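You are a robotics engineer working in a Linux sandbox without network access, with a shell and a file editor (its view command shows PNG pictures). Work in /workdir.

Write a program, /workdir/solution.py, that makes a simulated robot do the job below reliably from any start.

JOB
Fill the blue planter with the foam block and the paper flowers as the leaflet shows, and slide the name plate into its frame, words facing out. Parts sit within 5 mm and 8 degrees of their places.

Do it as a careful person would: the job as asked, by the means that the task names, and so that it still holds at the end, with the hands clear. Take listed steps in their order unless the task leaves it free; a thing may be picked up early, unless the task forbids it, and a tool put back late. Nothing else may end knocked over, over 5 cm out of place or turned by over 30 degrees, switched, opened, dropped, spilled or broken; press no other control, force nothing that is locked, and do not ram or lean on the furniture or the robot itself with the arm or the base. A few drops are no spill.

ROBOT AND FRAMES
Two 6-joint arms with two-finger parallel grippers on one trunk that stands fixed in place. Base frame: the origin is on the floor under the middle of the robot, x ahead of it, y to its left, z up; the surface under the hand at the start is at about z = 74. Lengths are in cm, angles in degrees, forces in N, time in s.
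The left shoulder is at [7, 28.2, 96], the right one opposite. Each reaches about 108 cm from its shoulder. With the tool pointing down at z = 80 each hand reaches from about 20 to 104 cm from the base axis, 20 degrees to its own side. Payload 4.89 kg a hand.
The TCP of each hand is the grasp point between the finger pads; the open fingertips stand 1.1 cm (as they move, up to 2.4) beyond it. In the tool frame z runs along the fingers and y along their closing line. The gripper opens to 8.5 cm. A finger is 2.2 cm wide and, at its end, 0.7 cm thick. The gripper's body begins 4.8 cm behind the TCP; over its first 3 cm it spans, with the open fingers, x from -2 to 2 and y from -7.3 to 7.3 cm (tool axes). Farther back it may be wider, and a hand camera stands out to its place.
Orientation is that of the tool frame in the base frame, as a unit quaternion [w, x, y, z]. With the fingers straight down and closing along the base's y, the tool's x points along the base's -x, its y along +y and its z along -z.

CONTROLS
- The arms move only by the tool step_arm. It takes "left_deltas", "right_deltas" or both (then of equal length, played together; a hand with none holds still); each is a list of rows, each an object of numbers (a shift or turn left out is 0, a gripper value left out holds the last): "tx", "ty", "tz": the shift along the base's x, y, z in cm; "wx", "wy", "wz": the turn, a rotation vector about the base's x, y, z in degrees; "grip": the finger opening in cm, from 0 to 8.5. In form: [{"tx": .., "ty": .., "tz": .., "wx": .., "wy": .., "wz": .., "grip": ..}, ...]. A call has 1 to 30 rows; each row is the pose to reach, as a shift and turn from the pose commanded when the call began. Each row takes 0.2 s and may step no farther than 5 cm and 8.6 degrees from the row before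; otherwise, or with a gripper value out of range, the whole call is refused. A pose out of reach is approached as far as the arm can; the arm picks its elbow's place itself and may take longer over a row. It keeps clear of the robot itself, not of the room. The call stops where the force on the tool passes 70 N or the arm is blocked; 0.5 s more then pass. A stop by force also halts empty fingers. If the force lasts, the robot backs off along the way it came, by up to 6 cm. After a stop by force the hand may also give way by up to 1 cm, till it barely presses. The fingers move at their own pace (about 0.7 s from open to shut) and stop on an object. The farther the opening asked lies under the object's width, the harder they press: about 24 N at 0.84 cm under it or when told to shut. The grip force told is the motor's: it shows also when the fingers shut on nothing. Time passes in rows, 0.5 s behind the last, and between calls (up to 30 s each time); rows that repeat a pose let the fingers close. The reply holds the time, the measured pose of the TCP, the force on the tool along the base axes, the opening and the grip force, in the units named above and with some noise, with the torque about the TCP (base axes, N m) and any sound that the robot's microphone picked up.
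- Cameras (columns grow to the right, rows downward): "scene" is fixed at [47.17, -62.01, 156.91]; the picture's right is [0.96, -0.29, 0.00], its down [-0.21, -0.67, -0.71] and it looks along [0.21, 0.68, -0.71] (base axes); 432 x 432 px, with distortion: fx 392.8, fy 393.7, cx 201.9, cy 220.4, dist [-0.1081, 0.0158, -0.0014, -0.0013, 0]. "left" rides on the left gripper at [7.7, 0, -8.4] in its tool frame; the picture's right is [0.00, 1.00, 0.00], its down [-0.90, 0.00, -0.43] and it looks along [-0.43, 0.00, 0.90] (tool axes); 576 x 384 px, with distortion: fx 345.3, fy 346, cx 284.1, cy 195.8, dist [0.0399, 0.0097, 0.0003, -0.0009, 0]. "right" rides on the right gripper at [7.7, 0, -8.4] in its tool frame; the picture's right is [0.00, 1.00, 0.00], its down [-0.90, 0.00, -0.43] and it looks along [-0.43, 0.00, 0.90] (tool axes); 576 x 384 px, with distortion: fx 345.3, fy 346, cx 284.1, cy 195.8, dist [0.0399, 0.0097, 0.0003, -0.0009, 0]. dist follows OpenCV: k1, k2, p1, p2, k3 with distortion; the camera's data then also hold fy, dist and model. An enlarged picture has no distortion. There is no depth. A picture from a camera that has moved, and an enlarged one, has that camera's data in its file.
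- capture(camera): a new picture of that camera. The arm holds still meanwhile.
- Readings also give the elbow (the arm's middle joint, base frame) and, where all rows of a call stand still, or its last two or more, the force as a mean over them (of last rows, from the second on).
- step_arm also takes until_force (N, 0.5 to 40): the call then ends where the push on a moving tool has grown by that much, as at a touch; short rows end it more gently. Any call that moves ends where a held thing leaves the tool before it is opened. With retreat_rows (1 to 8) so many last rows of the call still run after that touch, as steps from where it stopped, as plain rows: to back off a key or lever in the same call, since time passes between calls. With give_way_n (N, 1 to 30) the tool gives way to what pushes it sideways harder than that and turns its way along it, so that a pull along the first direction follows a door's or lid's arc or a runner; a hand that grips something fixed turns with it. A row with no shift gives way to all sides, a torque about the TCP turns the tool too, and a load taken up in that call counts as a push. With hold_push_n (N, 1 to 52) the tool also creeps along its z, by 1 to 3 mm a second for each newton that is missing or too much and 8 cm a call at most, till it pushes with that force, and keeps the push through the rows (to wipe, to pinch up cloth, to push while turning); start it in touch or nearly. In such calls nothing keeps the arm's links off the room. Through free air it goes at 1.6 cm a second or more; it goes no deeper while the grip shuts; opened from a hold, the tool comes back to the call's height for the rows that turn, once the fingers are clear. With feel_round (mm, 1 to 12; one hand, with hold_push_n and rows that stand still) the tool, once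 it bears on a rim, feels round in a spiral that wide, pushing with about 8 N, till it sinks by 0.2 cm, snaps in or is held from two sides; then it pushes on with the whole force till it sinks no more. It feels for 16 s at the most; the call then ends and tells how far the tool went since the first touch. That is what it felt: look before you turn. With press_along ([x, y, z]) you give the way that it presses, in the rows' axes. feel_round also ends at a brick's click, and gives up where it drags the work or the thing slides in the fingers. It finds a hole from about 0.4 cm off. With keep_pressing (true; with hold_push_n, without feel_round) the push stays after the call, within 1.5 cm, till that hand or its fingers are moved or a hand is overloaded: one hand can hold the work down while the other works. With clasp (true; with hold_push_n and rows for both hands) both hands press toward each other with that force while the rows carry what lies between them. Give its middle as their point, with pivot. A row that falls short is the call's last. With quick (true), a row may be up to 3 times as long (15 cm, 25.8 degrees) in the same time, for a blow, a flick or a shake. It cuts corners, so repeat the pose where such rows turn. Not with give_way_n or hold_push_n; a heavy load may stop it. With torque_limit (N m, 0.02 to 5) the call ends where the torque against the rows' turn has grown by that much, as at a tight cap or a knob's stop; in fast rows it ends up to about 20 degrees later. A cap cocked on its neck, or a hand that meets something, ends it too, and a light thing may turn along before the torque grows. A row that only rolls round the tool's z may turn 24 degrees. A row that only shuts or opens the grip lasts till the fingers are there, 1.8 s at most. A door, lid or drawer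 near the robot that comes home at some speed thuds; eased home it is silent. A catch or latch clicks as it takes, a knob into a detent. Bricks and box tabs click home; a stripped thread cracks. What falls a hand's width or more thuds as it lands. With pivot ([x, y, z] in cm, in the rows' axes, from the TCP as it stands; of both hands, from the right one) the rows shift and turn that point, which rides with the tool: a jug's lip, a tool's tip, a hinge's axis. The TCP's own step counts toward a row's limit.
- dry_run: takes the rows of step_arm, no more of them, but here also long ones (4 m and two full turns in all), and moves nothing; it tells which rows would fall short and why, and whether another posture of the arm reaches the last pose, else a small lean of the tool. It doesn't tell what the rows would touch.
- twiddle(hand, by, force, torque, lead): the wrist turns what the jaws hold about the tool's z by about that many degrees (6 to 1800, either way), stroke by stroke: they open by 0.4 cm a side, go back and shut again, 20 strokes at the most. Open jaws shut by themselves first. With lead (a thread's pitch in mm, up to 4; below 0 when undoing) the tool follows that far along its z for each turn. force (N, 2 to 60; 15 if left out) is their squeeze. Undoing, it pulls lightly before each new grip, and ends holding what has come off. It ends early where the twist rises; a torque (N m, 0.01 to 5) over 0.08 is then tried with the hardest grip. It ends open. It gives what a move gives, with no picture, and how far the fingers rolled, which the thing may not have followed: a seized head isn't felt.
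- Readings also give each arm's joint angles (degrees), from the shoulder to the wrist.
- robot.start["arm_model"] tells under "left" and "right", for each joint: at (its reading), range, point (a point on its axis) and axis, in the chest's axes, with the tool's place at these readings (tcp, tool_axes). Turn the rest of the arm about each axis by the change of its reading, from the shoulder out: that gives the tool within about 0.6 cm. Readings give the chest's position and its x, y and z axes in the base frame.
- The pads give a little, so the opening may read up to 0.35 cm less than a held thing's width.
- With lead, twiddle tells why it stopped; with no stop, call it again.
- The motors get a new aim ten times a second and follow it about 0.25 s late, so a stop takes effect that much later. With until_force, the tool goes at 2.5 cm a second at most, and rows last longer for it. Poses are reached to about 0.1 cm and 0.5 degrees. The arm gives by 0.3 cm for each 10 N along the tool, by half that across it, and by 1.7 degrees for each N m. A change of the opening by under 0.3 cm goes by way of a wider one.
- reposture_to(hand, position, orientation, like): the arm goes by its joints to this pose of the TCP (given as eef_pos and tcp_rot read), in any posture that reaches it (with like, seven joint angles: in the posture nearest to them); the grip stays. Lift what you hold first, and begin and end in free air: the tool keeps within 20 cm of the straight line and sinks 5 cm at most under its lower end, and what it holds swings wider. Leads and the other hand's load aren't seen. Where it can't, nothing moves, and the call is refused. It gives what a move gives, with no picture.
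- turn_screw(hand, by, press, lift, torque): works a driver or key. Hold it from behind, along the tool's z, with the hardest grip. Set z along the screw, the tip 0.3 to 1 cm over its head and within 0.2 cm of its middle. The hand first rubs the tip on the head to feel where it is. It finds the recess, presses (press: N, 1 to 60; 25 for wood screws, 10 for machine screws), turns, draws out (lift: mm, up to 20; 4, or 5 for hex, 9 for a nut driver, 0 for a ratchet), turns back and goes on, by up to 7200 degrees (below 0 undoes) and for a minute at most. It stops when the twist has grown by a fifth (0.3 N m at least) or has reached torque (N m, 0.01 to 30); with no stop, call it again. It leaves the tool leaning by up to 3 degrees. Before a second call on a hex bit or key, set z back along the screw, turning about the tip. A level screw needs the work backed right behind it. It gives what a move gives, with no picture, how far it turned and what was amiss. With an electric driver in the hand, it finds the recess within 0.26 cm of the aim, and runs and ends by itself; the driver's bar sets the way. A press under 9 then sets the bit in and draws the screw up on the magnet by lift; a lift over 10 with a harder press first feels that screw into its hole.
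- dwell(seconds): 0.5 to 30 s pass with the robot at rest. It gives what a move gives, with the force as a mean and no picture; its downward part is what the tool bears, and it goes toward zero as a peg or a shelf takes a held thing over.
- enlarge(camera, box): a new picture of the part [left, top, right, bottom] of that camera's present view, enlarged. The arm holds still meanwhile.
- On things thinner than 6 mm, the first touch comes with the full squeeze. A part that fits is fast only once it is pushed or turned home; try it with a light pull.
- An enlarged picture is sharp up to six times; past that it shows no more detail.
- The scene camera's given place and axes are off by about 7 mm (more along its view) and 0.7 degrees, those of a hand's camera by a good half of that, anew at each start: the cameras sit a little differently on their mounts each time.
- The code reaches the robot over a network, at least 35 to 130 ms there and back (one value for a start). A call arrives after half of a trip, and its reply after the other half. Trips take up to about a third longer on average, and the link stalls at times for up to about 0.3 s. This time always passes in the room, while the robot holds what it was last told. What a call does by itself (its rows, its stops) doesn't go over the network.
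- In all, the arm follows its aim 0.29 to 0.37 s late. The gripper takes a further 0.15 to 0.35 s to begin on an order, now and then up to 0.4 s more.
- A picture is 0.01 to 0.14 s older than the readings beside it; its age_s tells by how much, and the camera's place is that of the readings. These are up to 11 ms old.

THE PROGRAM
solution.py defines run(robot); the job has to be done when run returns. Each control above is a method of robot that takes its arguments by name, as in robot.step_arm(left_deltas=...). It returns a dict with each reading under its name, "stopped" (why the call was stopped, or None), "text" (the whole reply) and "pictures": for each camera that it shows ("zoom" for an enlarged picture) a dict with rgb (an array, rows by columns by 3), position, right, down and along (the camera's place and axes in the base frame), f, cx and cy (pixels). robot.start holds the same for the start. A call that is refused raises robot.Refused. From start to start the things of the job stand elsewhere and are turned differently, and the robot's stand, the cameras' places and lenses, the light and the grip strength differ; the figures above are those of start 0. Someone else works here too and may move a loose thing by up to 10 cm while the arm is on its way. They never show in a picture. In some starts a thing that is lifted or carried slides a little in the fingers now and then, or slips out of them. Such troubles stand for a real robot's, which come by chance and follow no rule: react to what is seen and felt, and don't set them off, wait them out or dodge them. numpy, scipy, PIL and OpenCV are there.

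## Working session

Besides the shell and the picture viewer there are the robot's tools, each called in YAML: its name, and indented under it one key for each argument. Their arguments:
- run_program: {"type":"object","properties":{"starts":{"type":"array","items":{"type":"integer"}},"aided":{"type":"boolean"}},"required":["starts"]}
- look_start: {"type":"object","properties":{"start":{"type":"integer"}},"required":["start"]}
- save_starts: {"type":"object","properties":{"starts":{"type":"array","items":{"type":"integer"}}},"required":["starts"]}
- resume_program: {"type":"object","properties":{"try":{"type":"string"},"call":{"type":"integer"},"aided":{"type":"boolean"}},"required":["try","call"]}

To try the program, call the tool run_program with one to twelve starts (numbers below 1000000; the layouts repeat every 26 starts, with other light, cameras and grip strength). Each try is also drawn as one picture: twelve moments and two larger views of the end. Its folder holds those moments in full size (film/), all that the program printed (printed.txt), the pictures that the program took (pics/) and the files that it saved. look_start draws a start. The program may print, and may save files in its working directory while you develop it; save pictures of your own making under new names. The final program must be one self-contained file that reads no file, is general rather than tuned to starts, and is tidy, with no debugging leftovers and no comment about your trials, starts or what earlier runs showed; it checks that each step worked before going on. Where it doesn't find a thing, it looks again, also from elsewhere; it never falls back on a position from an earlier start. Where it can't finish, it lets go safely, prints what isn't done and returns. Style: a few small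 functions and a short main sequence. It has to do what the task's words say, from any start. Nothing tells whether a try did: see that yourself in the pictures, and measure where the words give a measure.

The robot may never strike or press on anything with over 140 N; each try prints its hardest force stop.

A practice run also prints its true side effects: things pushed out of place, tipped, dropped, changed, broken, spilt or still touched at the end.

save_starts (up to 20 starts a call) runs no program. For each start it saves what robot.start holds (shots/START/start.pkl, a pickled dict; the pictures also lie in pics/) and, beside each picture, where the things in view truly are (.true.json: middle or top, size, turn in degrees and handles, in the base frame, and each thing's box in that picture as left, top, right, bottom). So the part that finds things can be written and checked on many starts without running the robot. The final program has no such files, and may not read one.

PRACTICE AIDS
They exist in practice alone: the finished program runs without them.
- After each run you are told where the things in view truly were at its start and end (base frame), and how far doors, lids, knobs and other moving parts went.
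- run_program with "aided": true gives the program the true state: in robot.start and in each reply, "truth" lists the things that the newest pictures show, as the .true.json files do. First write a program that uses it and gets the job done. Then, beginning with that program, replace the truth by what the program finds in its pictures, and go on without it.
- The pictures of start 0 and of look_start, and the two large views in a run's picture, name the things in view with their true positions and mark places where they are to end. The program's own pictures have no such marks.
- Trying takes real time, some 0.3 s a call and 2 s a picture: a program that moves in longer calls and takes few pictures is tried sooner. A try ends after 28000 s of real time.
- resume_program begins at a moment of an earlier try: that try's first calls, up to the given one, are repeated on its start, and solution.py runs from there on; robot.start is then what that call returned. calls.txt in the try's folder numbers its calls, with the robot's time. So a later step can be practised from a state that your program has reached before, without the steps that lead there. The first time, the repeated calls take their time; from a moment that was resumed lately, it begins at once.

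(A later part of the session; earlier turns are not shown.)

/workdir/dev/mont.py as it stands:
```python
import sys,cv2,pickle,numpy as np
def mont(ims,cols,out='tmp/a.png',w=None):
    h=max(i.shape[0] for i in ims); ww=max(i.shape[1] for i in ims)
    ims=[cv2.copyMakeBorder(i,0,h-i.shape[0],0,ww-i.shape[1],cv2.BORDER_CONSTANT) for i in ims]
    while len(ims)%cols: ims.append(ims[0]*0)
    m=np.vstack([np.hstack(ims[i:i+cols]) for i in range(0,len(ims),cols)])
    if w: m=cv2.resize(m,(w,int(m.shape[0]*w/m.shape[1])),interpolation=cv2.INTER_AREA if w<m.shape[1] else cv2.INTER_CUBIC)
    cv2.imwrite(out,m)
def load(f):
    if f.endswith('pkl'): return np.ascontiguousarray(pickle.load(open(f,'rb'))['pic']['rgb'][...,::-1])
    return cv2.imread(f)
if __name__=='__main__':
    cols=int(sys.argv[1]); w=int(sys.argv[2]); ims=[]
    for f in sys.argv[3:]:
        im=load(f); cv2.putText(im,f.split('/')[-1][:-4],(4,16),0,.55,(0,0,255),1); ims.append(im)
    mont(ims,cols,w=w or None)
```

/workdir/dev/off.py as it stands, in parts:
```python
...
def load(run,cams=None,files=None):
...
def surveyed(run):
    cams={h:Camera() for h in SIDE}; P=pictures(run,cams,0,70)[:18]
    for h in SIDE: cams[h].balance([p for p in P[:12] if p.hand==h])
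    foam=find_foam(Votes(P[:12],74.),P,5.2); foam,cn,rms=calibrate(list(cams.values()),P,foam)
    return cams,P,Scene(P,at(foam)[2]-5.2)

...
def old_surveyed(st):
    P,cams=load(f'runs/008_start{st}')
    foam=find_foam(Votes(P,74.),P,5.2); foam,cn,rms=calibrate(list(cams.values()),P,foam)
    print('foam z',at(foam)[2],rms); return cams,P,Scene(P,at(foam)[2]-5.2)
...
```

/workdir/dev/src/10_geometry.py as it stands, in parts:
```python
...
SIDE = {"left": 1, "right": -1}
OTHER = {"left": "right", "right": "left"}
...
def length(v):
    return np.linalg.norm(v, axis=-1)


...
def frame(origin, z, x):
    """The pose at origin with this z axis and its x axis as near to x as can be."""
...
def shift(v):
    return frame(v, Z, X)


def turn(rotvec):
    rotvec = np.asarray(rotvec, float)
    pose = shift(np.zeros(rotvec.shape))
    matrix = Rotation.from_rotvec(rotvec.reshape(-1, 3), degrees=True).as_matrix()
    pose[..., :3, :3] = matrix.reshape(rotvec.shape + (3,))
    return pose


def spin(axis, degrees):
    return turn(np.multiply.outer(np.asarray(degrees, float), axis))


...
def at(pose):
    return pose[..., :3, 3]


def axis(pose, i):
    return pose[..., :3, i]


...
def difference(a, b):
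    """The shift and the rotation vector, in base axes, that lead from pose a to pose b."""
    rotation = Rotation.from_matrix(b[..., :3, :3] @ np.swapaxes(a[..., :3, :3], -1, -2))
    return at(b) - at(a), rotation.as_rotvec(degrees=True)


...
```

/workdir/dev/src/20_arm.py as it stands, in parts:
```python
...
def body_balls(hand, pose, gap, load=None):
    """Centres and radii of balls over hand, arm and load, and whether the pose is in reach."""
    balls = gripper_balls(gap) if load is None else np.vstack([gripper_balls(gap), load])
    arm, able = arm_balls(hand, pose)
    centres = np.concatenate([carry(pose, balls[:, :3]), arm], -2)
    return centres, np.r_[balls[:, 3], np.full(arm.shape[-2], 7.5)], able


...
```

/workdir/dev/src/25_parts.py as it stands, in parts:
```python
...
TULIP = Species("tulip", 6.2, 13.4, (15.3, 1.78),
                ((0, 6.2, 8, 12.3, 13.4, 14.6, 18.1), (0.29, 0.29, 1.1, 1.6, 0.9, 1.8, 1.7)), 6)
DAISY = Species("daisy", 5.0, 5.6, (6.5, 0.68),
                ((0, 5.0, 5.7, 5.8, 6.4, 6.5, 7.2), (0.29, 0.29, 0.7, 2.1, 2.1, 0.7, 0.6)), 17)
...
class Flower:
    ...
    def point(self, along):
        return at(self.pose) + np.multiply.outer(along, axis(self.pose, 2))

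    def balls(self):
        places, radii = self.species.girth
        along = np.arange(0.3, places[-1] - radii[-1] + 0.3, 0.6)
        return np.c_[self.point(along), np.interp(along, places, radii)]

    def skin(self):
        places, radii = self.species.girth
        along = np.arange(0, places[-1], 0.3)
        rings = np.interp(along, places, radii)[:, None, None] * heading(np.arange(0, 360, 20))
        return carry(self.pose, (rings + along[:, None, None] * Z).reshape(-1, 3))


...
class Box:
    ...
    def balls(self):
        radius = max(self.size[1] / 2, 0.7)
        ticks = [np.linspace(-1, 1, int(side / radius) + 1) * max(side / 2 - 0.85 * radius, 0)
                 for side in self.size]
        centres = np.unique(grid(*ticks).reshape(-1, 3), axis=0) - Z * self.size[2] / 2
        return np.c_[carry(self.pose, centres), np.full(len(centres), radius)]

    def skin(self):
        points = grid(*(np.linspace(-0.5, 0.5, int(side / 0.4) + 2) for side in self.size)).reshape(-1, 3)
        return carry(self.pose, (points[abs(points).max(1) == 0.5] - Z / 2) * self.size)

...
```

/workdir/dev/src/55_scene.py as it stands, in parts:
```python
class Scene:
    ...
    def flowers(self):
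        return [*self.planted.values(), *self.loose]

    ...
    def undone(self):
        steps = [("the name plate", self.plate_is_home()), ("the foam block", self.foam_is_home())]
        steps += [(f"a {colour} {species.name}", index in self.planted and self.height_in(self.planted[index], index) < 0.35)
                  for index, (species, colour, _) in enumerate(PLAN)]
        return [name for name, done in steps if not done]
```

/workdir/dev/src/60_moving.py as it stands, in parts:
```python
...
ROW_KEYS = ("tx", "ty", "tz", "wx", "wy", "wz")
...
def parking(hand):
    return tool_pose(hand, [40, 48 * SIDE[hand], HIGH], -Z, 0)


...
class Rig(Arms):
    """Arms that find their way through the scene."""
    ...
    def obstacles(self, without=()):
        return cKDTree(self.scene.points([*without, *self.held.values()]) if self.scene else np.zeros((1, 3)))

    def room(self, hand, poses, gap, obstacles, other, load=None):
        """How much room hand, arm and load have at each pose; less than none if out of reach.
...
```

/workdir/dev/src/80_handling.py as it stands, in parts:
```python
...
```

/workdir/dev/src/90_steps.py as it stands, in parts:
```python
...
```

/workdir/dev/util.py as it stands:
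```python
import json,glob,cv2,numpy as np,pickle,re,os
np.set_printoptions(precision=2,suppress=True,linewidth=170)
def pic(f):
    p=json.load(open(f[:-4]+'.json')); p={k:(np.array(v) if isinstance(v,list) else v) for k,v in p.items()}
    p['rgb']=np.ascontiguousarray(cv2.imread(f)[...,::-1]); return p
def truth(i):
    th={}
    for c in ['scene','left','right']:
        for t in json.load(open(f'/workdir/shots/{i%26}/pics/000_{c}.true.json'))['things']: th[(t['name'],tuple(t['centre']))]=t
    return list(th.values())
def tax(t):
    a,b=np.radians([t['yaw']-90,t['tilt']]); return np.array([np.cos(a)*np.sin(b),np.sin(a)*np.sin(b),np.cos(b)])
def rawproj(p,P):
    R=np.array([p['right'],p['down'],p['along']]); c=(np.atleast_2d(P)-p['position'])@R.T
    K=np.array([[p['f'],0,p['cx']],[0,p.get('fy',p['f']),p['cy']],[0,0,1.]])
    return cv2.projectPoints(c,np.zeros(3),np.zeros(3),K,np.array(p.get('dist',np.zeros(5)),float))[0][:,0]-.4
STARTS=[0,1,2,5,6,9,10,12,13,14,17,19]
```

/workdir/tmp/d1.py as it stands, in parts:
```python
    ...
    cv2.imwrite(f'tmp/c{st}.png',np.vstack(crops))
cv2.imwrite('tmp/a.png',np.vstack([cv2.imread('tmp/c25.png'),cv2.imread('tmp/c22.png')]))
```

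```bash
    """The best move of the part to one of the goals, which may differ from grasp to grasp."""
    obstacles, moves = rig.obstacles([part]), []
    goals = np.broadcast_to(goals, (len(goals), *grasps.shape))
    for hand in SIDE:
        begin = hand_costs(rig, hand, starts[:, None] @ grasps, opening, obstacles) + grasp_costs
        end = np.full(goals.shape[:2], np.inf)
        usable = np.isfinite(begin.min(0))
        if usable.any():
            end[:, usable] = hand_costs(rig, hand, goals[:, usable] @ grasps[usable], opening, obstacles)
        end += np.reshape(goal_costs, (-1, 1))
        total = begin.min(0) + end.min(0)
        best = total.argmin()
        moves.append(Move(total[best], hand, part, starts[begin[:, best].argmin()], grasps[best],
                          goals[end[:, best].argmin(), best], width, opening))
    return min(moves, key=lambda move: move.cost)


def plan_box(rig, box, goal, depth):
    """The move of a box that is gripped from above, so deep, across its middle."""
    width = box.size[1]
    grasps = frame(Z * (finger_reach(width) - depth), -Z, X) @ spin(Z, [0, 180])
    return plan_move(rig, box, box.pose[None], grasps, goal[None, None], width, min(width + 1.7, WIDE_OPEN))


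def stem_grasps(flower, slants, rolls):
    """Grasps as high on the bare stem as leaves and petals allow, and their costs."""
    places, radii = np.array(flower.species.girth)[:, 1:]
    grasps, costs = [], []
    for slant, depth, roll in product(slants, (0, 0.15, 0.3, 0.5), rolls):
        cos, sin = np.cos(np.radians(slant)), np.sin(np.radians(slant))
        along = np.min(places - (1.35 + radii * abs(cos)) / sin)
        way = -(cos * Z + sin * X)
        grasp = frame(along * Z + (depth - finger_reach(0)) * way, way, -Z) @ spin(Z, roll)
        body = moved(inverse(flower.pose), flower.balls())[:, None] - moved(grasp, gripper_balls(2))[-7:] * [1, 1, 1, -1]
        if np.min(length(body[..., :3]) - body[..., 3]) > 0:
            grasps.append(grasp)
            costs.append(-4 * depth - 0.5 * along)
    return np.array(grasps), np.array(costs)


def plan_flower(rig, flower, grasps, grasp_costs, goals, goal_costs):
    starts = frame(at(flower.pose), axis(flower.pose, 2), Z + 0.01 * X) @ spin(Z, np.arange(0, 360, 12))
    leans = 0.02 * np.minimum(np.arange(0, 360, 12), np.arange(360, 0, -12))[:, None]
    moves = (plan_move(rig, flower, starts, grasps, goals, 2 * STEM_RADIUS, opening, grasp_costs + leans + extra, goal_costs)
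             for opening, extra in ((2.0, 0), (1.3, 1)))
    return next((move for move in moves if move.cost < np.inf), None)


def pick_up(rig, move, free=None):
    """Takes the part; with free, its pose is first corrected in these ways by a look from close by."""
    hand, part = move.hand, move.part
    if move.cost == np.inf:
        raise Trouble(f"the {part} cannot be reached")
    note("pick", part, hand, round(move.cost, 2), "tool z", axis(move.start @ move.grasp, 2), "grasp", at(move.grasp), axis(move.grasp, 2))
    part.pose = move.start
    rig.park(OTHER[hand])
    rig.grip(hand, move.opening)
    rig.go(hand, part.pose @ move.grasp @ shift(-APPROACH * Z))
    if free is not None and not measure(part, [rig.picture(hand, part.balls()[:, :3])], free):
        raise Trouble(f"the {part} is no longer where it was")
    grasp = part.pose @ move.grasp
    rig.slide(hand, grasp @ shift(-APPROACH * Z))
    rig.slide(hand, grasp @ shift(-Z), 0.5, until_force=4)
    if not rig.slide(hand, grasp, 0.2, until_force=4):
        rig.slide(hand, shift(0.2 * Z) @ rig.aim[hand])
    if length(at(grasp) - at(rig.pose(hand))) < 0.5:
        rig.grip(hand, 0)
        note("gap", rig.gap(hand), at(rig.pose(hand)) - at(grasp))
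        if max(move.width - 0.5, 0.1) < rig.gap(hand) < move.width + 0.4:
            rig.held[hand] = part
            part.pose = rig.pose(hand) @ inverse(move.grasp)
            rig.slide(hand, shift(APPROACH * Z) @ rig.aim[hand], 0.6)
            return
    let_go(rig, hand, move.opening)
    raise Trouble(f"the fingers did not get the {part}")


def let_go(rig, hand, opening):
    rig.grip(hand, opening)
    rig.slide(hand, rig.aim[hand] @ shift(-APPROACH * Z), 0.6)


def bring(rig, hand, pose):
    """Carries the held part to this pose."""
    rig.go(hand, pose @ rig.hold(hand))


def set_down(rig, move):
    """Lowers the held part to the move's goal, or until it stands on something, and lets go."""
    bring(rig, move.hand, shift(APPROACH * Z) @ move.goal)
    goal = move.goal @ rig.hold(move.hand)
    if rig.slide(move.hand, shift(Z) @ goal, 0.5, until_force=4):
        rig.slide(move.hand, goal, 0.2, until_force=4)
    let_go(rig, move.hand, move.opening)


def ease_through(rig, hand, stops, force):
    """Leads the held part slowly through these poses; backs out and tells so if it meets a force."""
    hold, start = rig.hold(hand), rig.aim[hand]
    stops = [start, *(stops @ hold)]
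    poses = np.concatenate([[*line(a, b, 0.3), b] for a, b in zip(stops[:-1], stops[1:])])
    done = rig.follow(hand, poses, until_force=force)
    note("ease", done, len(poses), at(rig.pose(hand)) - at(stops[-1]), rig.reading[f"{hand}_wrist_force"])
    if done or length(at(rig.pose(hand)) - at(stops[-1])) < 0.25:
        return True
    rig.slide(hand, shift(Z * (at(start) - at(rig.aim[hand]))[2]) @ rig.aim[hand], 0.4)
    return False


def press(rig, part, spot, way_down):
    """Pushes the part down at this spot with shut fingers."""
    ways = -heading(*grid(np.arange(0, 360, 30), [89, 70, 50]).reshape(-1, 2).T)
    poses = (frame(spot + Z - finger_reach(0) * ways, ways, X)[:, None] @ spin(Z, [0, 90, 180, 270])).reshape(-1, 4, 4)
    costs = {hand: hand_costs(rig, hand, poses, 0, rig.obstacles([part])) + 0.05 * angle(axis(poses, 2), -Z) for hand in SIDE}
    hand = min(costs, key=lambda h: costs[h].min())
    if costs[hand].min() == np.inf:
        raise Trouble(f"the {part} cannot be pushed home")
    pose = poses[costs[hand].argmin()]
    rig.park(OTHER[hand])
    rig.grip(hand, 0)
    rig.go(hand, pose @ shift(-APPROACH * Z))
    rig.slide(hand, pose, 0.5, until_force=4)
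    rig.slide(hand, shift(-Z * (way_down + 1.3)) @ pose, 0.15, until_force=4)
    rig.slide(hand, pose)
    rig.slide(hand, pose @ shift(-APPROACH * Z))
E
cat > dev/src/90_steps.py <<'E'
# ---------------------------------------------------------------- the steps of the job

# Ways in for the boxes: for the leading bottom corner, its shift from home along x and y and
# its height over the rim, then the tilts about x and y. Each box feels for two walls in turn.
PLATE_WAY_IN = [(-0.35, -0.3, 0.7, 0, 0), (-0.35, -0.3, -0.3, 0, 0), (-0.35, 0.15, -0.3, 0, 0),
                (-0.35, 0.13, -0.9, 0, 4.3), (0.16, 0.13, -0.9, 0, 4.3), (0.12, 0.12, -1.0, 0, 0),
                (0.12, 0.1, -2.7, 0, 0)]
FOAM_WAY_IN = [(-0.4, -0.4, 0.7, -8, 2.2), (-0.4, -0.4, -0.4, -8, 2.2), (0.25, -0.4, -0.4, -8, 2.2),
               (0.18, -0.4, -0.4, -8, 0), (0.18, 0.25, -0.4, -8, 0), (0.17, 0.17, -0.5, 0, 0),
               (0.17, 0.17, -2.1, 0, 0)]
RIM = grid([-11, 11], [-3.2, 3.2], [0]).reshape(-1, 3)


def way_in(box, home, steps):
    """The box's poses on its way in, in the planter's frame."""
    corner, steps = box.size * [0.5, 0.5, -1], np.array(steps, float)
    places = steps[:, :3] + (at(home) + corner) * [1, 1, 0]
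    return shift(places) @ turn(np.c_[steps[:, 3:], np.zeros(len(steps))]) @ shift(-corner)


def follow_planter(rig, pictures):
    """Measures the planter again, and searches for it if it is not where it was."""
    planter, contents = rig.scene.planter, [p for p in rig.scene.contents() if p not in rig.held.values()]
    before = planter.pose
    found = measure(planter, pictures, ON_TABLE)
    if not found:
        hand = next(hand for hand in SIDE if hand not in rig.held)
        pictures = overview(rig, hand, 0 * Z)
        planter.pose = find_planter(Votes(pictures, rig.table), pictures)
    for part in contents:
        part.pose = planter.pose @ inverse(before) @ part.pose
    return found


def lay_aside(rig, flower):
    """Lays the flower on a free part of the table where it is easy to take."""
    scene, places = rig.scene, rig.scene.ground[::37]
    rest = frame(np.zeros(3), heading(np.arange(0, 360, 30), flower.species.slope), Z)
    goals = (shift(places + 0.55 * Z)[:, None] @ rest).reshape(-1, 4, 4)
    balls = moved(inverse(flower.pose), flower.balls())[::2]
    centres = carry(goals, balls[:, :3])
    room = (rig.obstacles([flower]).query(centres, distance_upper_bound=9)[0] - balls[:, 3]).min(1)
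    over_table = cKDTree(scene.ground[:, :2]).query(centres[..., :2])[0].max(1) < 0.5
    costs = (0.06 * length(at(goals) - [60, at(flower.pose)[1], scene.table]) + axis(goals, 2)[:, 0]
             + np.maximum(6 - room, 0))
    best = np.argsort(np.where(over_table & (room > 2), costs, np.inf))[:40]
    grasps, grasp_costs = stem_grasps(flower, (55, 70, 85, 100, 115, 130), (0, 180))
    move = plan_flower(rig, flower, grasps, grasp_costs, goals[best, None], costs[best])
    if move is None:
        raise Trouble(f"the {flower} cannot be reached")
    pick_up(rig, move, SIDEWAYS)
    set_down(rig, move)


def is_covered(scene, flower):
    """Whether another flower lies on this one."""
    own = flower.balls()
    for other in (other.balls() for other in scene.loose if other is not flower):
        offsets = other[:, None, :3] - own[:, :3]
        touching = length(offsets) < other[:, None, 3] + own[:, 3] + 0.3
        if touching.any() and unit(offsets[touching].sum(0))[2] > 0.4:
            return True
    return False


def clear_boxes(rig):
    """Lays aside the flowers that lie on or against the planter or the foam."""
    scene = rig.scene
    for flower in sorted(scene.loose, key=lambda flower: is_covered(scene, flower)):
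        if min(length(box.outside(flower.skin())[:, :2]).min() for box in (scene.planter, scene.foam)) < 0.8:
            lay_aside(rig, flower)


def turn_planter(rig):
    """Turns the planter round, so that its front can be reached."""
    planter = rig.scene.planter
    move = plan_box(rig, planter, planter.pose @ spin(Z, 180), 2.2)
    pick_up(rig, move, ON_TABLE)
    set_down(rig, move)


def fit_box(rig, box, home, steps, marks, waiting):
    """Puts the plate or the foam into the planter. The other hand watches how it is held."""
    planter, stops = rig.scene.planter, way_in(box, home, steps)
    move = plan_box(rig, box, planter.pose @ stops[-1], 1.3)
    pick_up(rig, move, ON_TABLE if box.name == "foam" else None)
    hand = move.hand
    for _ in range(5):
        bring(rig, hand, planter.pose @ shift(waiting) @ home)
        targets = np.vstack([carry(box.pose, marks), carry(planter.pose, RIM)])
        ways = heading(azimuth(-axis(planter.pose, 1)) + np.array([-40, 40]), 40)
        watcher = rig.face(targets, ways, 30, [planter], clear_of=planter.pose @ stops[-1] @ rig.hold(hand))
        pictures = [rig.picture(watcher, targets), rig.picture(hand)]
        if not follow_planter(rig, pictures):
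            continue
        if not measure(box, [rig.picture(watcher, carry(box.pose, marks))], BETWEEN_PADS):
            raise Trouble(f"the {box} is not to be seen in the fingers")
        rig.slide(hand, planter.pose @ shift(2 * Z) @ stops[0] @ rig.hold(hand))
        rig.slide(hand, planter.pose @ stops[0] @ rig.hold(hand), 0.5)
        if ease_through(rig, hand, planter.pose @ stops[1:], 6):
            let_go(rig, hand, move.opening)
            box.pose = planter.pose @ home
            pictures = [rig.picture(watcher, carry(planter.pose, RIM)), rig.picture(hand)]
            follow_planter(rig, pictures)
            return measure(box, pictures + [rig.picture(watcher, carry(box.pose, marks))], np.ones(6) if box.name == "foam" else BETWEEN_PADS)
    raise Trouble(f"the {box} does not go in")


def fit_plate(rig):
    scene = rig.scene
    near_side = either_way(scene.plate.pose, lambda pose: axis(pose, 1)[0])
    if not any(see_plate(rig, pose) for pose in (near_side, near_side @ spin(Z, 180), scene.planter.pose @ PLATE_HOME)):
        raise Trouble("the name plate is not to be seen")
    if not scene.plate_is_home():
        fit_box(rig, scene.plate, PLATE_HOME, PLATE_WAY_IN, PRINT, [0, -3, 7])
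    if not scene.plate_is_home():
        raise Trouble("the name plate does not sit in its frame")


def fit_foam(rig):
    scene = rig.scene
    fit_box(rig, scene.foam, FOAM_HOME, FOAM_WAY_IN, HOLES, [0, -8, 9])
    if not scene.foam_is_home():
        raise Trouble("the foam block does not sit in the planter")


def plan_planting(rig, flower, index):
    grasps, grasp_costs = stem_grasps(flower, (45, 52, 59, 66), (0,))
    lowest = carry(grasps, gripper_balls(2)[:, :3])[:, :13, 2].min(1)
    lifts = np.maximum(HOLE_DEPTH + 0.5 - lowest, 0.3)
    sides = np.arange(-40, 41, 10)
    goals = rig.scene.home(index) @ spin(Z, sides)[:, None] @ shift(np.outer(lifts, Z))
    return plan_flower(rig, flower, grasps, grasp_costs, goals, 0.03 * abs(sides))


def plant(rig, move, index):
    """Sticks the flower into its hole. The other hand watches the stem from the side."""
    scene, hand, flower = rig.scene, move.hand, move.part
    end = inverse(scene.home(index)) @ move.goal
    above = shift(Z * (HOLE_DEPTH + 0.6 - at(end)[2])) @ end
    pick_up(rig, move, SIDEWAYS)
    for _ in range(6):
        bring(rig, hand, scene.home(index) @ above @ shift([7, 0, 1]))
        hole = at(scene.home(index)) + HOLE_DEPTH * Z
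        targets = np.vstack([hole, flower.point(np.array([0, 1.5, flower.species.head[0]]))])
        ways = heading(azimuth(axis(flower.pose, 0)) + np.array([-90, 90]), 32)
        watcher = rig.face(targets, ways, 28, [scene.foam], clear_of=scene.home(index) @ end @ rig.hold(hand))
        pictures = [rig.picture(watcher, targets), rig.picture(hand, targets[:2])]
        if not follow_planter(rig, pictures + [rig.picture(watcher)]):
            continue
        measure(scene.foam, pictures, np.array([1, 1, 0, 0, 0, 0]), (0.4, 0.2))
        if not measure(flower, pictures, ANY_WAY):
            raise Trouble(f"the {flower} is not to be seen in the fingers")
        rig.slide(hand, scene.home(index) @ shift(Z) @ above @ rig.hold(hand), 0.7)
        rig.slide(hand, scene.home(index) @ above @ rig.hold(hand), 0.4)
        if ease_through(rig, hand, scene.home(index) @ end[None], 3):
            break
    else:
        raise Trouble(f"the {flower} does not go in")
    let_go(rig, hand, move.opening)
    flower.pose = scene.home(index)
    targets = flower.point(np.array([HOLE_DEPTH, flower.species.head[0]]))
    seen = measure(flower, [rig.picture(watcher, targets), rig.picture(hand, targets)], ANY_WAY)
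    note("height", scene.height_in(flower, index))
    if not seen or scene.height_in(flower, index) > HOLE_DEPTH:
        raise Trouble(f"the {flower} does not stand in its hole")
    scene.loose.remove(flower)
    scene.planted[index] = flower


def plant_all(rig, species):
    scene = rig.scene
    while holes := [i for i, (kind, _, _) in enumerate(PLAN) if kind is species and i not in scene.planted]:
        pairs = [(flower, i) for i in holes for flower in scene.loose if flower.colour == PLAN[i][1]]
        pairs = [pair for pair in pairs if not is_covered(scene, pair[0])] or pairs
        if not pairs:
            raise Trouble(f"a {PLAN[holes[0]][1]} {species.name} is not to be seen")
        for flower, index in pairs:
            if move := plan_planting(rig, flower, index):
                plant(rig, move, index)
                break
        else:
            lay_aside(rig, pairs[0][0])


def work(rig):
    """Does the steps that are still open, in the leaflet's order."""
    scene = rig.scene
    clear_boxes(rig)
    if axis(scene.planter.pose, 1)[0] < 0.3 and not scene.contents():
        turn_planter(rig)
    if not scene.plate_is_home():
        fit_plate(rig)
    if not scene.foam_is_home():
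        fit_foam(rig)
    plant_all(rig, TULIP)
    plant_all(rig, DAISY)


def run(robot):
    rig = Rig(robot)
    for hand in SIDE:
        rig.slide(hand, frame([*at(rig.pose(hand))[:2], HIGH], -Z, -X))
    rig.park("left")
    for number in range(3):
        try:
            survey(rig, number)
            note("undone", rig.scene.undone())
            if not rig.scene.undone():
                break
            work(rig)
        except Trouble as trouble:
            note("TROUBLE", trouble)
            print(trouble)
            if rig.held:
                return
    for hand in SIDE:
        rig.park(hand)
E
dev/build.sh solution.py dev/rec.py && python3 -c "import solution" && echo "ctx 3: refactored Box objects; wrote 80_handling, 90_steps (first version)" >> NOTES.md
```

```text
(no output)
```

```bash
cd /workdir && cat > dev/stub.py <<'E'
exec(open('/workdir/dev/off.py').read())
import sys,traceback
class Stub:
    Refused=ValueError
    def __init__(s):
        s.T={h:parking(h) for h in SIDE}; s.g={h:8.5 for h in SIDE}; s.n=0; s.rows=0; s.width=0; s.start=s.read()
    def read(s):
        r={'stopped':None}
        for h in SIDE:
            r[h+'_eef_pos']=at(s.T[h]).copy(); r[h+'_tcp_rot']=np.roll(Rotation.from_matrix(s.T[h][:3,:3]).as_quat(),1); r[h+'_finger_gap']=s.g[h]; r[h+'_wrist_force']=[0,0,0]
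        return r
    def step_arm(s,**k):
        s.n+=1
        for h in SIDE:
            rows=k.get(h+'_deltas')
            if not rows: continue
            assert len(rows)<=30; s.rows+=len(rows)
            prev=T0=s.T[h]
            for r in rows:
                v=np.array([r.get(q,0.) for q in ROW_KEYS]); T=turn(v[3:])@T0; T[:3,3]=at(T0)+v[:3]
                d,w=difference(prev,T); assert length(d)<=5 and length(w)<=8.6,(d,w); prev=T
                if 'grip' in r: s.g[h]=r['grip'] or s.width
            s.T[h]=prev
        return s.read()
def scene_of(a):
    f=f'/workdir/tmp/scene_{a}.pkl'
    if os.path.exists(f): return pickle.load(open(f,'rb'))
    st=int(a.strip('n')); S=(surveyed(glob.glob(f'runs/*_start{st}')[0] if 0 else f'runs/011_start{st}') if a[0]=='n' else old_surveyed(st))[2]
    dz=74-S.table
    for p in [S.planter,S.foam,S.block,S.plate,*S.loose]: p.pose=shift(dz*Z)@p.pose
    S.clutter=S.clutter+dz*Z; S.ground=S.ground+dz*Z; S.table=74.
    pickle.dump(S,open(f,'wb')); return S
def measure(*a): return True
Rig.picture=lambda *a:None
_pick=pick_up
def pick_up(rig,move,*a): rig.robot.width=move.width; return _pick(rig,move,*a)
def note(*a):
    if a[0] in ('pick',): print('  ',*a[:6])
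if __name__=='__main__':
  for a in sys.argv[1:]:
    t0=time.time(); R=Stub(); rig=Rig(R); rig.scene=scene_of(a); rig.table=74.
    for f in rig.scene.loose: f.species=TULIP if f.species.name=='tulip' else DAISY
    print('==',a)
    try: work(rig); print('undone',rig.scene.undone())
    except Trouble as e: print('TROUBLE',e,[f.name for f in traceback.extract_tb(e.__traceback__)])
    print('calls',R.n,'rows',R.rows,'cpu',round(time.time()-t0))
E
python3 dev/stub.py 0 2>&1 | tail -30
```

```text
foam z 79.31609795044847 0.0075021519651571845
== 0
TROUBLE the plate cannot be reached ['<module>', 'work', 'fit_plate', 'fit_box', 'pick_up', 'pick_up']
calls 2 rows 45 cpu 12
```

```bash
cd /workdir && sed -i 's/(0.12, 0.1, -2.7, 0, 0)/(0.12, 0.1, -2.6, 0, 0)/' dev/src/90_steps.py && (python3 dev/stub.py 0 n15 n21 n22 n25 1 2 5 > tmp/o1.txt 2>&1 & python3 dev/stub.py 6 9 10 12 13 14 17 19 > tmp/o2.txt 2>&1; wait); cat tmp/o1.txt tmp/o2.txt | grep -v "foam z" | cut -c1-150
```

```text
== 0
   pick plate right 1.94 tool z [ 0.  0. -1.]
   pick foam left 1.15 tool z [ 0.  0. -1.]
   pick red tulip left 0.84 tool z [-0.04  0.41 -0.91]
   pick orange tulip left 0.32 tool z [ 0.15  0.25 -0.96]
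TROUBLE the yellow tulip cannot be reached ['<module>', 'work', 'plant_all', 'lay_aside']
calls 68 rows 845 cpu 9
== n15
   pick plate left 3.16 tool z [ 0.  0. -1.]
   pick foam right 1.23 tool z [ 0.  0. -1.]
   pick purple tulip left 0.49 tool z [-0.1   0.3  -0.95]
TROUBLE there is no free way for the left arm ['<module>', 'work', 'plant_all', 'plant', 'bring', 'go']
calls 46 rows 596 cpu 17
== n21
TROUBLE the red tulip cannot be reached ['<module>', 'work', 'clear_boxes', 'lay_aside']
calls 0 rows 0 cpu 13
== n22
   pick orange tulip left -1.28 tool z [-0.35  0.12 -0.93]
   pick planter left 0.36 tool z [ 0.  0. -1.]
   pick plate left 2.06 tool z [ 0.  0. -1.]
   pick foam left 1.23 tool z [ 0.  0. -1.]
   pick yellow tulip left 0.33 tool z [-0.05 -0.41 -0.91]
   pick purple tulip left 0.8 tool z [-0.01 -0.42 -0.91]
   pick orange tulip left -0.46 tool z [-0.01 -0.42 -0.91]
   pick red tulip left 0.39 tool z [-0.01 -0.05 -1.  ]
   pick red tulip left -0.27 tool z [ 0.36  0.22 -0.91]
   pick white daisy right 2.84 tool z [-0.25 -0.19 -0.95]
   pick pink daisy right 0.18 tool z [ 0.24 -0.11 -0.97]
   pick white daisy right -1.1 tool z [ 0.2   0.18 -0.96]
   pick white daisy left 0.08 tool z [ 0.24 -0.   -0.97]
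undone []
calls 210 rows 2587 cpu 22
== n25
   pick yellow tulip left 0.36 tool z [ 0.02 -0.02 -1.  ]
   pick plate right 1.84 tool z [ 0.  0. -1.]
TROUBLE the foam cannot be reached ['<module>', 'work', 'fit_foam', 'fit_box', 'pick_up', 'pick_up']
calls 32 rows 366 cpu 11
== 1
TROUBLE the purple tulip cannot be reached ['<module>', 'work', 'clear_boxes', 'lay_aside']
calls 0 rows 0 cpu 9
== 2
TROUBLE the red tulip cannot be reached ['<module>', 'work', 'clear_boxes', 'lay_aside']
calls 0 rows 0 cpu 8
== 5
   pick planter right 3.18 tool z [ 0.  0. -1.]
   pick plate right 1.8 tool z [ 0.  0. -1.]
   pick foam right 2.66 tool z [ 0.  0. -1.]
   pick red tulip left -2.48 tool z [ 0.39 -0.35 -0.85]
   pick purple tulip left 1.31 tool z [ 0.16  0.26 -0.95]
   pick orange tulip right 0.3 tool z [-0.31  0.06 -0.95]
TROUBLE the yellow tulip cannot be reached ['<module>', 'work', 'plant_all', 'lay_aside']
calls 99 rows 1221 cpu 14
== 6
   pick planter right 0.36 tool z [ 0.  0. -1.]
   pick plate right 1.87 tool z [ 0.  0. -1.]
   pick foam right 1.23 tool z [ 0.  0. -1.]
   pick purple tulip right 0.34 tool z [-0.05  0.3  -0.95]
   pick red tulip left -0.34 tool z [-0.02  0.04 -1.  ]
   pick red tulip right -1.13 tool z [-0.01  0.31 -0.95]
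   pick yellow tulip left 0.67 tool z [-0.05 -0.06 -1.  ]
   pick yellow tulip right -1.0 tool z [-0.01  0.31 -0.95]
TROUBLE the orange tulip cannot be reached ['<module>', 'work', 'plant_all', 'lay_aside']
calls 129 rows 1537 cpu 23
== 9
TROUBLE the purple tulip cannot be reached ['<module>', 'work', 'clear_boxes', 'lay_aside']
calls 0 rows 0 cpu 12
== 10
   pick plate right 1.93 tool z [ 0.  0. -1.]
   pick foam left 1.23 tool z [ 0.  0. -1.]
   pick red tulip left -2.55 tool z [ 0.39 -0.35 -0.86]
   pick orange tulip left 0.36 tool z [-0.02 -0.31 -0.95]
TROUBLE the yellow tulip cannot be reached ['<module>', 'work', 'plant_all', 'lay_aside']
calls 66 rows 792 cpu 18
== 12
   pick plate right 1.77 tool z [ 0.  0. -1.]
   pick foam right 1.21 tool z [ 0.  0. -1.]
   pick red tulip right 1.49 tool z [-0.07  0.31 -0.95]
   pick yellow tulip right 0.8 tool z [ 0.53  0.75 -0.4 ]
   pick orange tulip left -1.31 tool z [-0.01 -0.02 -1.  ]
   pick orange tulip right 0.99 tool z [ 0.26  0.46 -0.85]
   pick purple tulip left -0.79 tool z [-0.21  0.03 -0.98]
   pick purple tulip right 0.98 tool z [ 0.2   0.37 -0.91]
   pick white daisy right -0.2 tool z [ 0.12  0.05 -0.99]
   pick white daisy right 4.19 tool z [ 0.03  0.44 -0.9 ]
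   pick pink daisy right -2.92 tool z [ 0.06 -0.01 -1.  ]
   pick pink daisy right 2.12 tool z [ 0.38 -0.32 -0.87]
undone []
calls 200 rows 2524 cpu 19
== 13
   pick red tulip left -1.82 tool z [-0.3   0.47 -0.83]
   pick plate right 1.83 tool z [ 0.  0. -1.]
   pick foam right 1.2 tool z [ 0.  0. -1.]
   pick red tulip right -0.6 tool z [ 0.15 -0.27 -0.95]
   pick orange tulip left 2.45 tool z [ 0.1  -0.29 -0.95]
TROUBLE the yellow tulip cannot be reached ['<module>', 'work', 'plant_all', 'lay_aside']
calls 86 rows 1060 cpu 14
== 14
   pick plate right 1.81 tool z [ 0.  0. -1.]
   pick foam right 1.13 tool z [ 0.  0. -1.]
   pick purple tulip right 0.49 tool z [ 0.07  0.48 -0.87]
   pick orange tulip left 0.59 tool z [-0.31 -0.   -0.95]
TROUBLE the yellow tulip cannot be reached ['<module>', 'work', 'plant_all', 'lay_aside']
calls 65 rows 764 cpu 13
== 17
   pick red tulip left -1.96 tool z [-0.35  0.47 -0.81]
   pick plate right 1.83 tool z [ 0.  0. -1.]
   pick foam right 1.2 tool z [ 0.  0. -1.]
   pick red tulip right -1.07 tool z [-0.01  0.31 -0.95]
   pick yellow tulip left 0.15 tool z [-0.06  0.28 -0.96]
   pick purple tulip left 0.25 tool z [ 0.01 -0.03 -1.  ]
   pick purple tulip right -1.02 tool z [ 0.15  0.27 -0.95]
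   pick orange tulip left 1.25 tool z [-0.22 -0.02 -0.98]
   pick orange tulip right -1.04 tool z [ 0.15  0.27 -0.95]
   pick white daisy left 1.49 tool z [ 0.14 -0.38 -0.91]
   pick white daisy right -1.1 tool z [-0.11  0.06 -0.99]
   pick pink daisy right -2.77 tool z [-0.06  0.17 -0.98]
   pick pink daisy right -1.49 tool z [ 0.12 -0.   -0.99]
undone []
calls 214 rows 2575 cpu 22
== 19
   pick red tulip left 2.76 tool z [ 0.2  -0.02 -0.98]
   pick yellow tulip right 2.98 tool z [-0.22  0.73 -0.65]
   pick planter right 0.36 tool z [ 0.  0. -1.]
   pick plate right 1.79 tool z [ 0.  0. -1.]
   pick foam right 1.18 tool z [ 0.  0. -1.]
   pick red tulip right -0.36 tool z [-0.01  0.42 -0.91]
   pick yellow tulip right -0.41 tool z [-0.01  0.42 -0.91]
   pick purple tulip left 1.26 tool z [ 0.11 -0.28 -0.95]
   pick orange tulip right 0.47 tool z [ 0.13  0.39 -0.91]
   pick white daisy right -0.96 tool z [-0.06 -0.12 -0.99]
   pick pink daisy left 1.06 tool z [ 0.17 -0.15 -0.98]
TROUBLE a white daisy is not to be seen ['<module>', 'work', 'plant_all']
calls 184 rows 2176 cpu 20
```

```bash
cd /workdir && cat > dev/top.py <<'E'
def topview(S,extra=None,k=7):
    im=np.full((int(85*k),int(125*k),3),40,'u1')
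    def px(P): return np.c_[(58-P[:,1])*k,(118-P[:,0])*k].astype(int)
    for u in px(S.ground[::3]): cv2.circle(im,tuple(u.tolist()),2,(90,90,90),-1)
    C=S.clutter[np.argsort(S.clutter[:,2])]; col=cv2.applyColorMap(np.clip((C[:,2]-S.table)*18,0,255).astype('u1')[:,None],cv2.COLORMAP_JET)[:,0]
    for u,c in zip(px(C),col): cv2.circle(im,tuple(u.tolist()),2,c.tolist(),-1)
    cs={'planter':(255,200,150),'foam':(0,140,0),'block':(60,120,170),'plate':(255,255,255),'red':(0,0,255),'yellow':(0,255,255),'purple':(200,0,140),'orange':(0,130,255),'white':(255,255,255),'pink':(200,130,255)}
    for p in [S.planter,S.foam,S.block,S.plate,*S.flowers()]:
        for u in px(p.skin()): cv2.circle(im,tuple(u.tolist()),0,cs[getattr(p,'name',None) or p.colour],-1)
    if extra is not None:
        for b in extra: cv2.circle(im,tuple(px(b[None,:3])[0].tolist()),int(b[3]*k),(255,255,255),1)
    return im
E
cat > tmp/d3.py <<'E'
src=open('/workdir/dev/stub.py').read(); exec(src[:src.index("if __name__")]); exec(open('dev/top.py').read())
ims=[]
for a,col in [('0','yellow'),('n21','red'),('1','purple'),('2','red'),('5','yellow'),('6','orange'),('9','purple'),('10','yellow'),('13','yellow'),('14','yellow')]:
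    S=scene_of(a); R=Stub(); rig=Rig(R); rig.scene=S
    f=[f for f in S.loose if f.colour==col][0]; f.species=TULIP
    G,C=stem_grasps(f,(55,70,85,100,115,130),(0,180))
    starts = frame(at(f.pose), axis(f.pose, 2), Z + 0.01 * X) @ spin(Z, np.arange(0, 360, 12))
    T=(starts[:,None]@G).reshape(-1,4,4); ob=rig.obstacles([f]); best=(-99,)
    for h in SIDE:
        w=T[:,None]@shift(-np.outer([0,1.5,3.5,6],Z)); r=rig.room(h,w,1.3,ob,rig.balls(OTHER[h])).min(-1)
        if r.max()>best[0]: best=(r.max(),h,T[r.argmax()])
    c,rad,_=body_balls(best[1],best[2],1.3); d,i=ob.query(c); j=(d-1.1*rad).argmin()
    print(a,col,'room',round(best[0],2),best[1],axis(best[2],2),'ball',j,c[j],rad[j],'obst',ob.data[i[j]],round((d-1.1*rad)[j],2),'table',(c[:,2]-rad-74).min().round(2),'tip z',at(f.pose)[2].round(2),'head z',f.point(15.3)[2].round(2))
    im=topview(S,np.c_[c,rad][:-12]); cv2.putText(im,a+' '+col,(10,30),0,1,(255,255,255),2); ims.append(im[100:,50:-100])
cv2.imwrite('tmp/a.png',np.vstack([np.hstack(ims[:3]),np.hstack(ims[3:6]),np.hstack(ims[6:9])]))
E
python3 tmp/d3.py
```

```text
0 yellow room 0.95 left [-0.02  0.02 -1.  ] ball 32 [90.49 10.77 81.9 ] 2.0 obst [93.5 11.  81. ] 0.95 table 0.7 tip z 74.17 head z 75.97
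n21 red room 0.35 left [ 0.38  0.1  -0.92] ball 31 [79.41 -1.65 80.08] 1.8 obst [81.59 -1.28 78.6 ] 0.67 table 0.05 tip z 74.1 head z 75.71
1 purple room 0.31 left [ 0.05  0.46 -0.88] ball 1 [49.25 12.52 75.91] 0.65 obst [48.52 13.07 75.4 ] 0.33 table 0.01 tip z 73.98 head z 75.91
2 red room 0.36 left [-0.08  0.2  -0.98] ball 31 [74.59  9.28 79.12] 1.8 obst [72.5  9.5 78. ] 0.4 table 0.06 tip z 73.72 head z 75.66
5 yellow room 0.67 right [ 0.09  0.21 -0.97] ball 29 [87.26  4.01 74.91] 0.0 obst [88.72  7.54 74.76] 3.83 table 0.37 tip z 74.11 head z 75.84
6 orange room -0.46 left [-0.36 -0.3  -0.88] ball 24 [77.31 13.06 76.17] 0.65 obst [77.5 13.  76. ] -0.46 table -0.22 tip z 74.73 head z 75.63
9 purple room -0.48 left [-0.21 -0.07 -0.98] ball 19 [73.08  9.59 77.26] 0.7 obst [73.   9.5 77. ] -0.48 table 0.32 tip z 74.15 head z 75.65
10 yellow room 0.55 left [ 0.15 -0.13 -0.98] ball 12 [95.04 13.97 74.79] 0.0 obst [96. 14. 75.] 0.98 table 0.25 tip z 73.98 head z 75.77
13 yellow room 0.39 left [-0.03  0.23 -0.97] ball 24 [80.71  4.13 75.92] 0.65 obst [79.77  4.56 75.54] 0.39 table 0.26 tip z 74.01 head z 75.7
14 yellow room -0.1 left [-0.56 -0.2  -0.81] ball 23 [72.27 22.64 78.07] 0.38 obst [72.  22.5 78. ] -0.1 table 2.37 tip z 77.76 head z 75.9
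```

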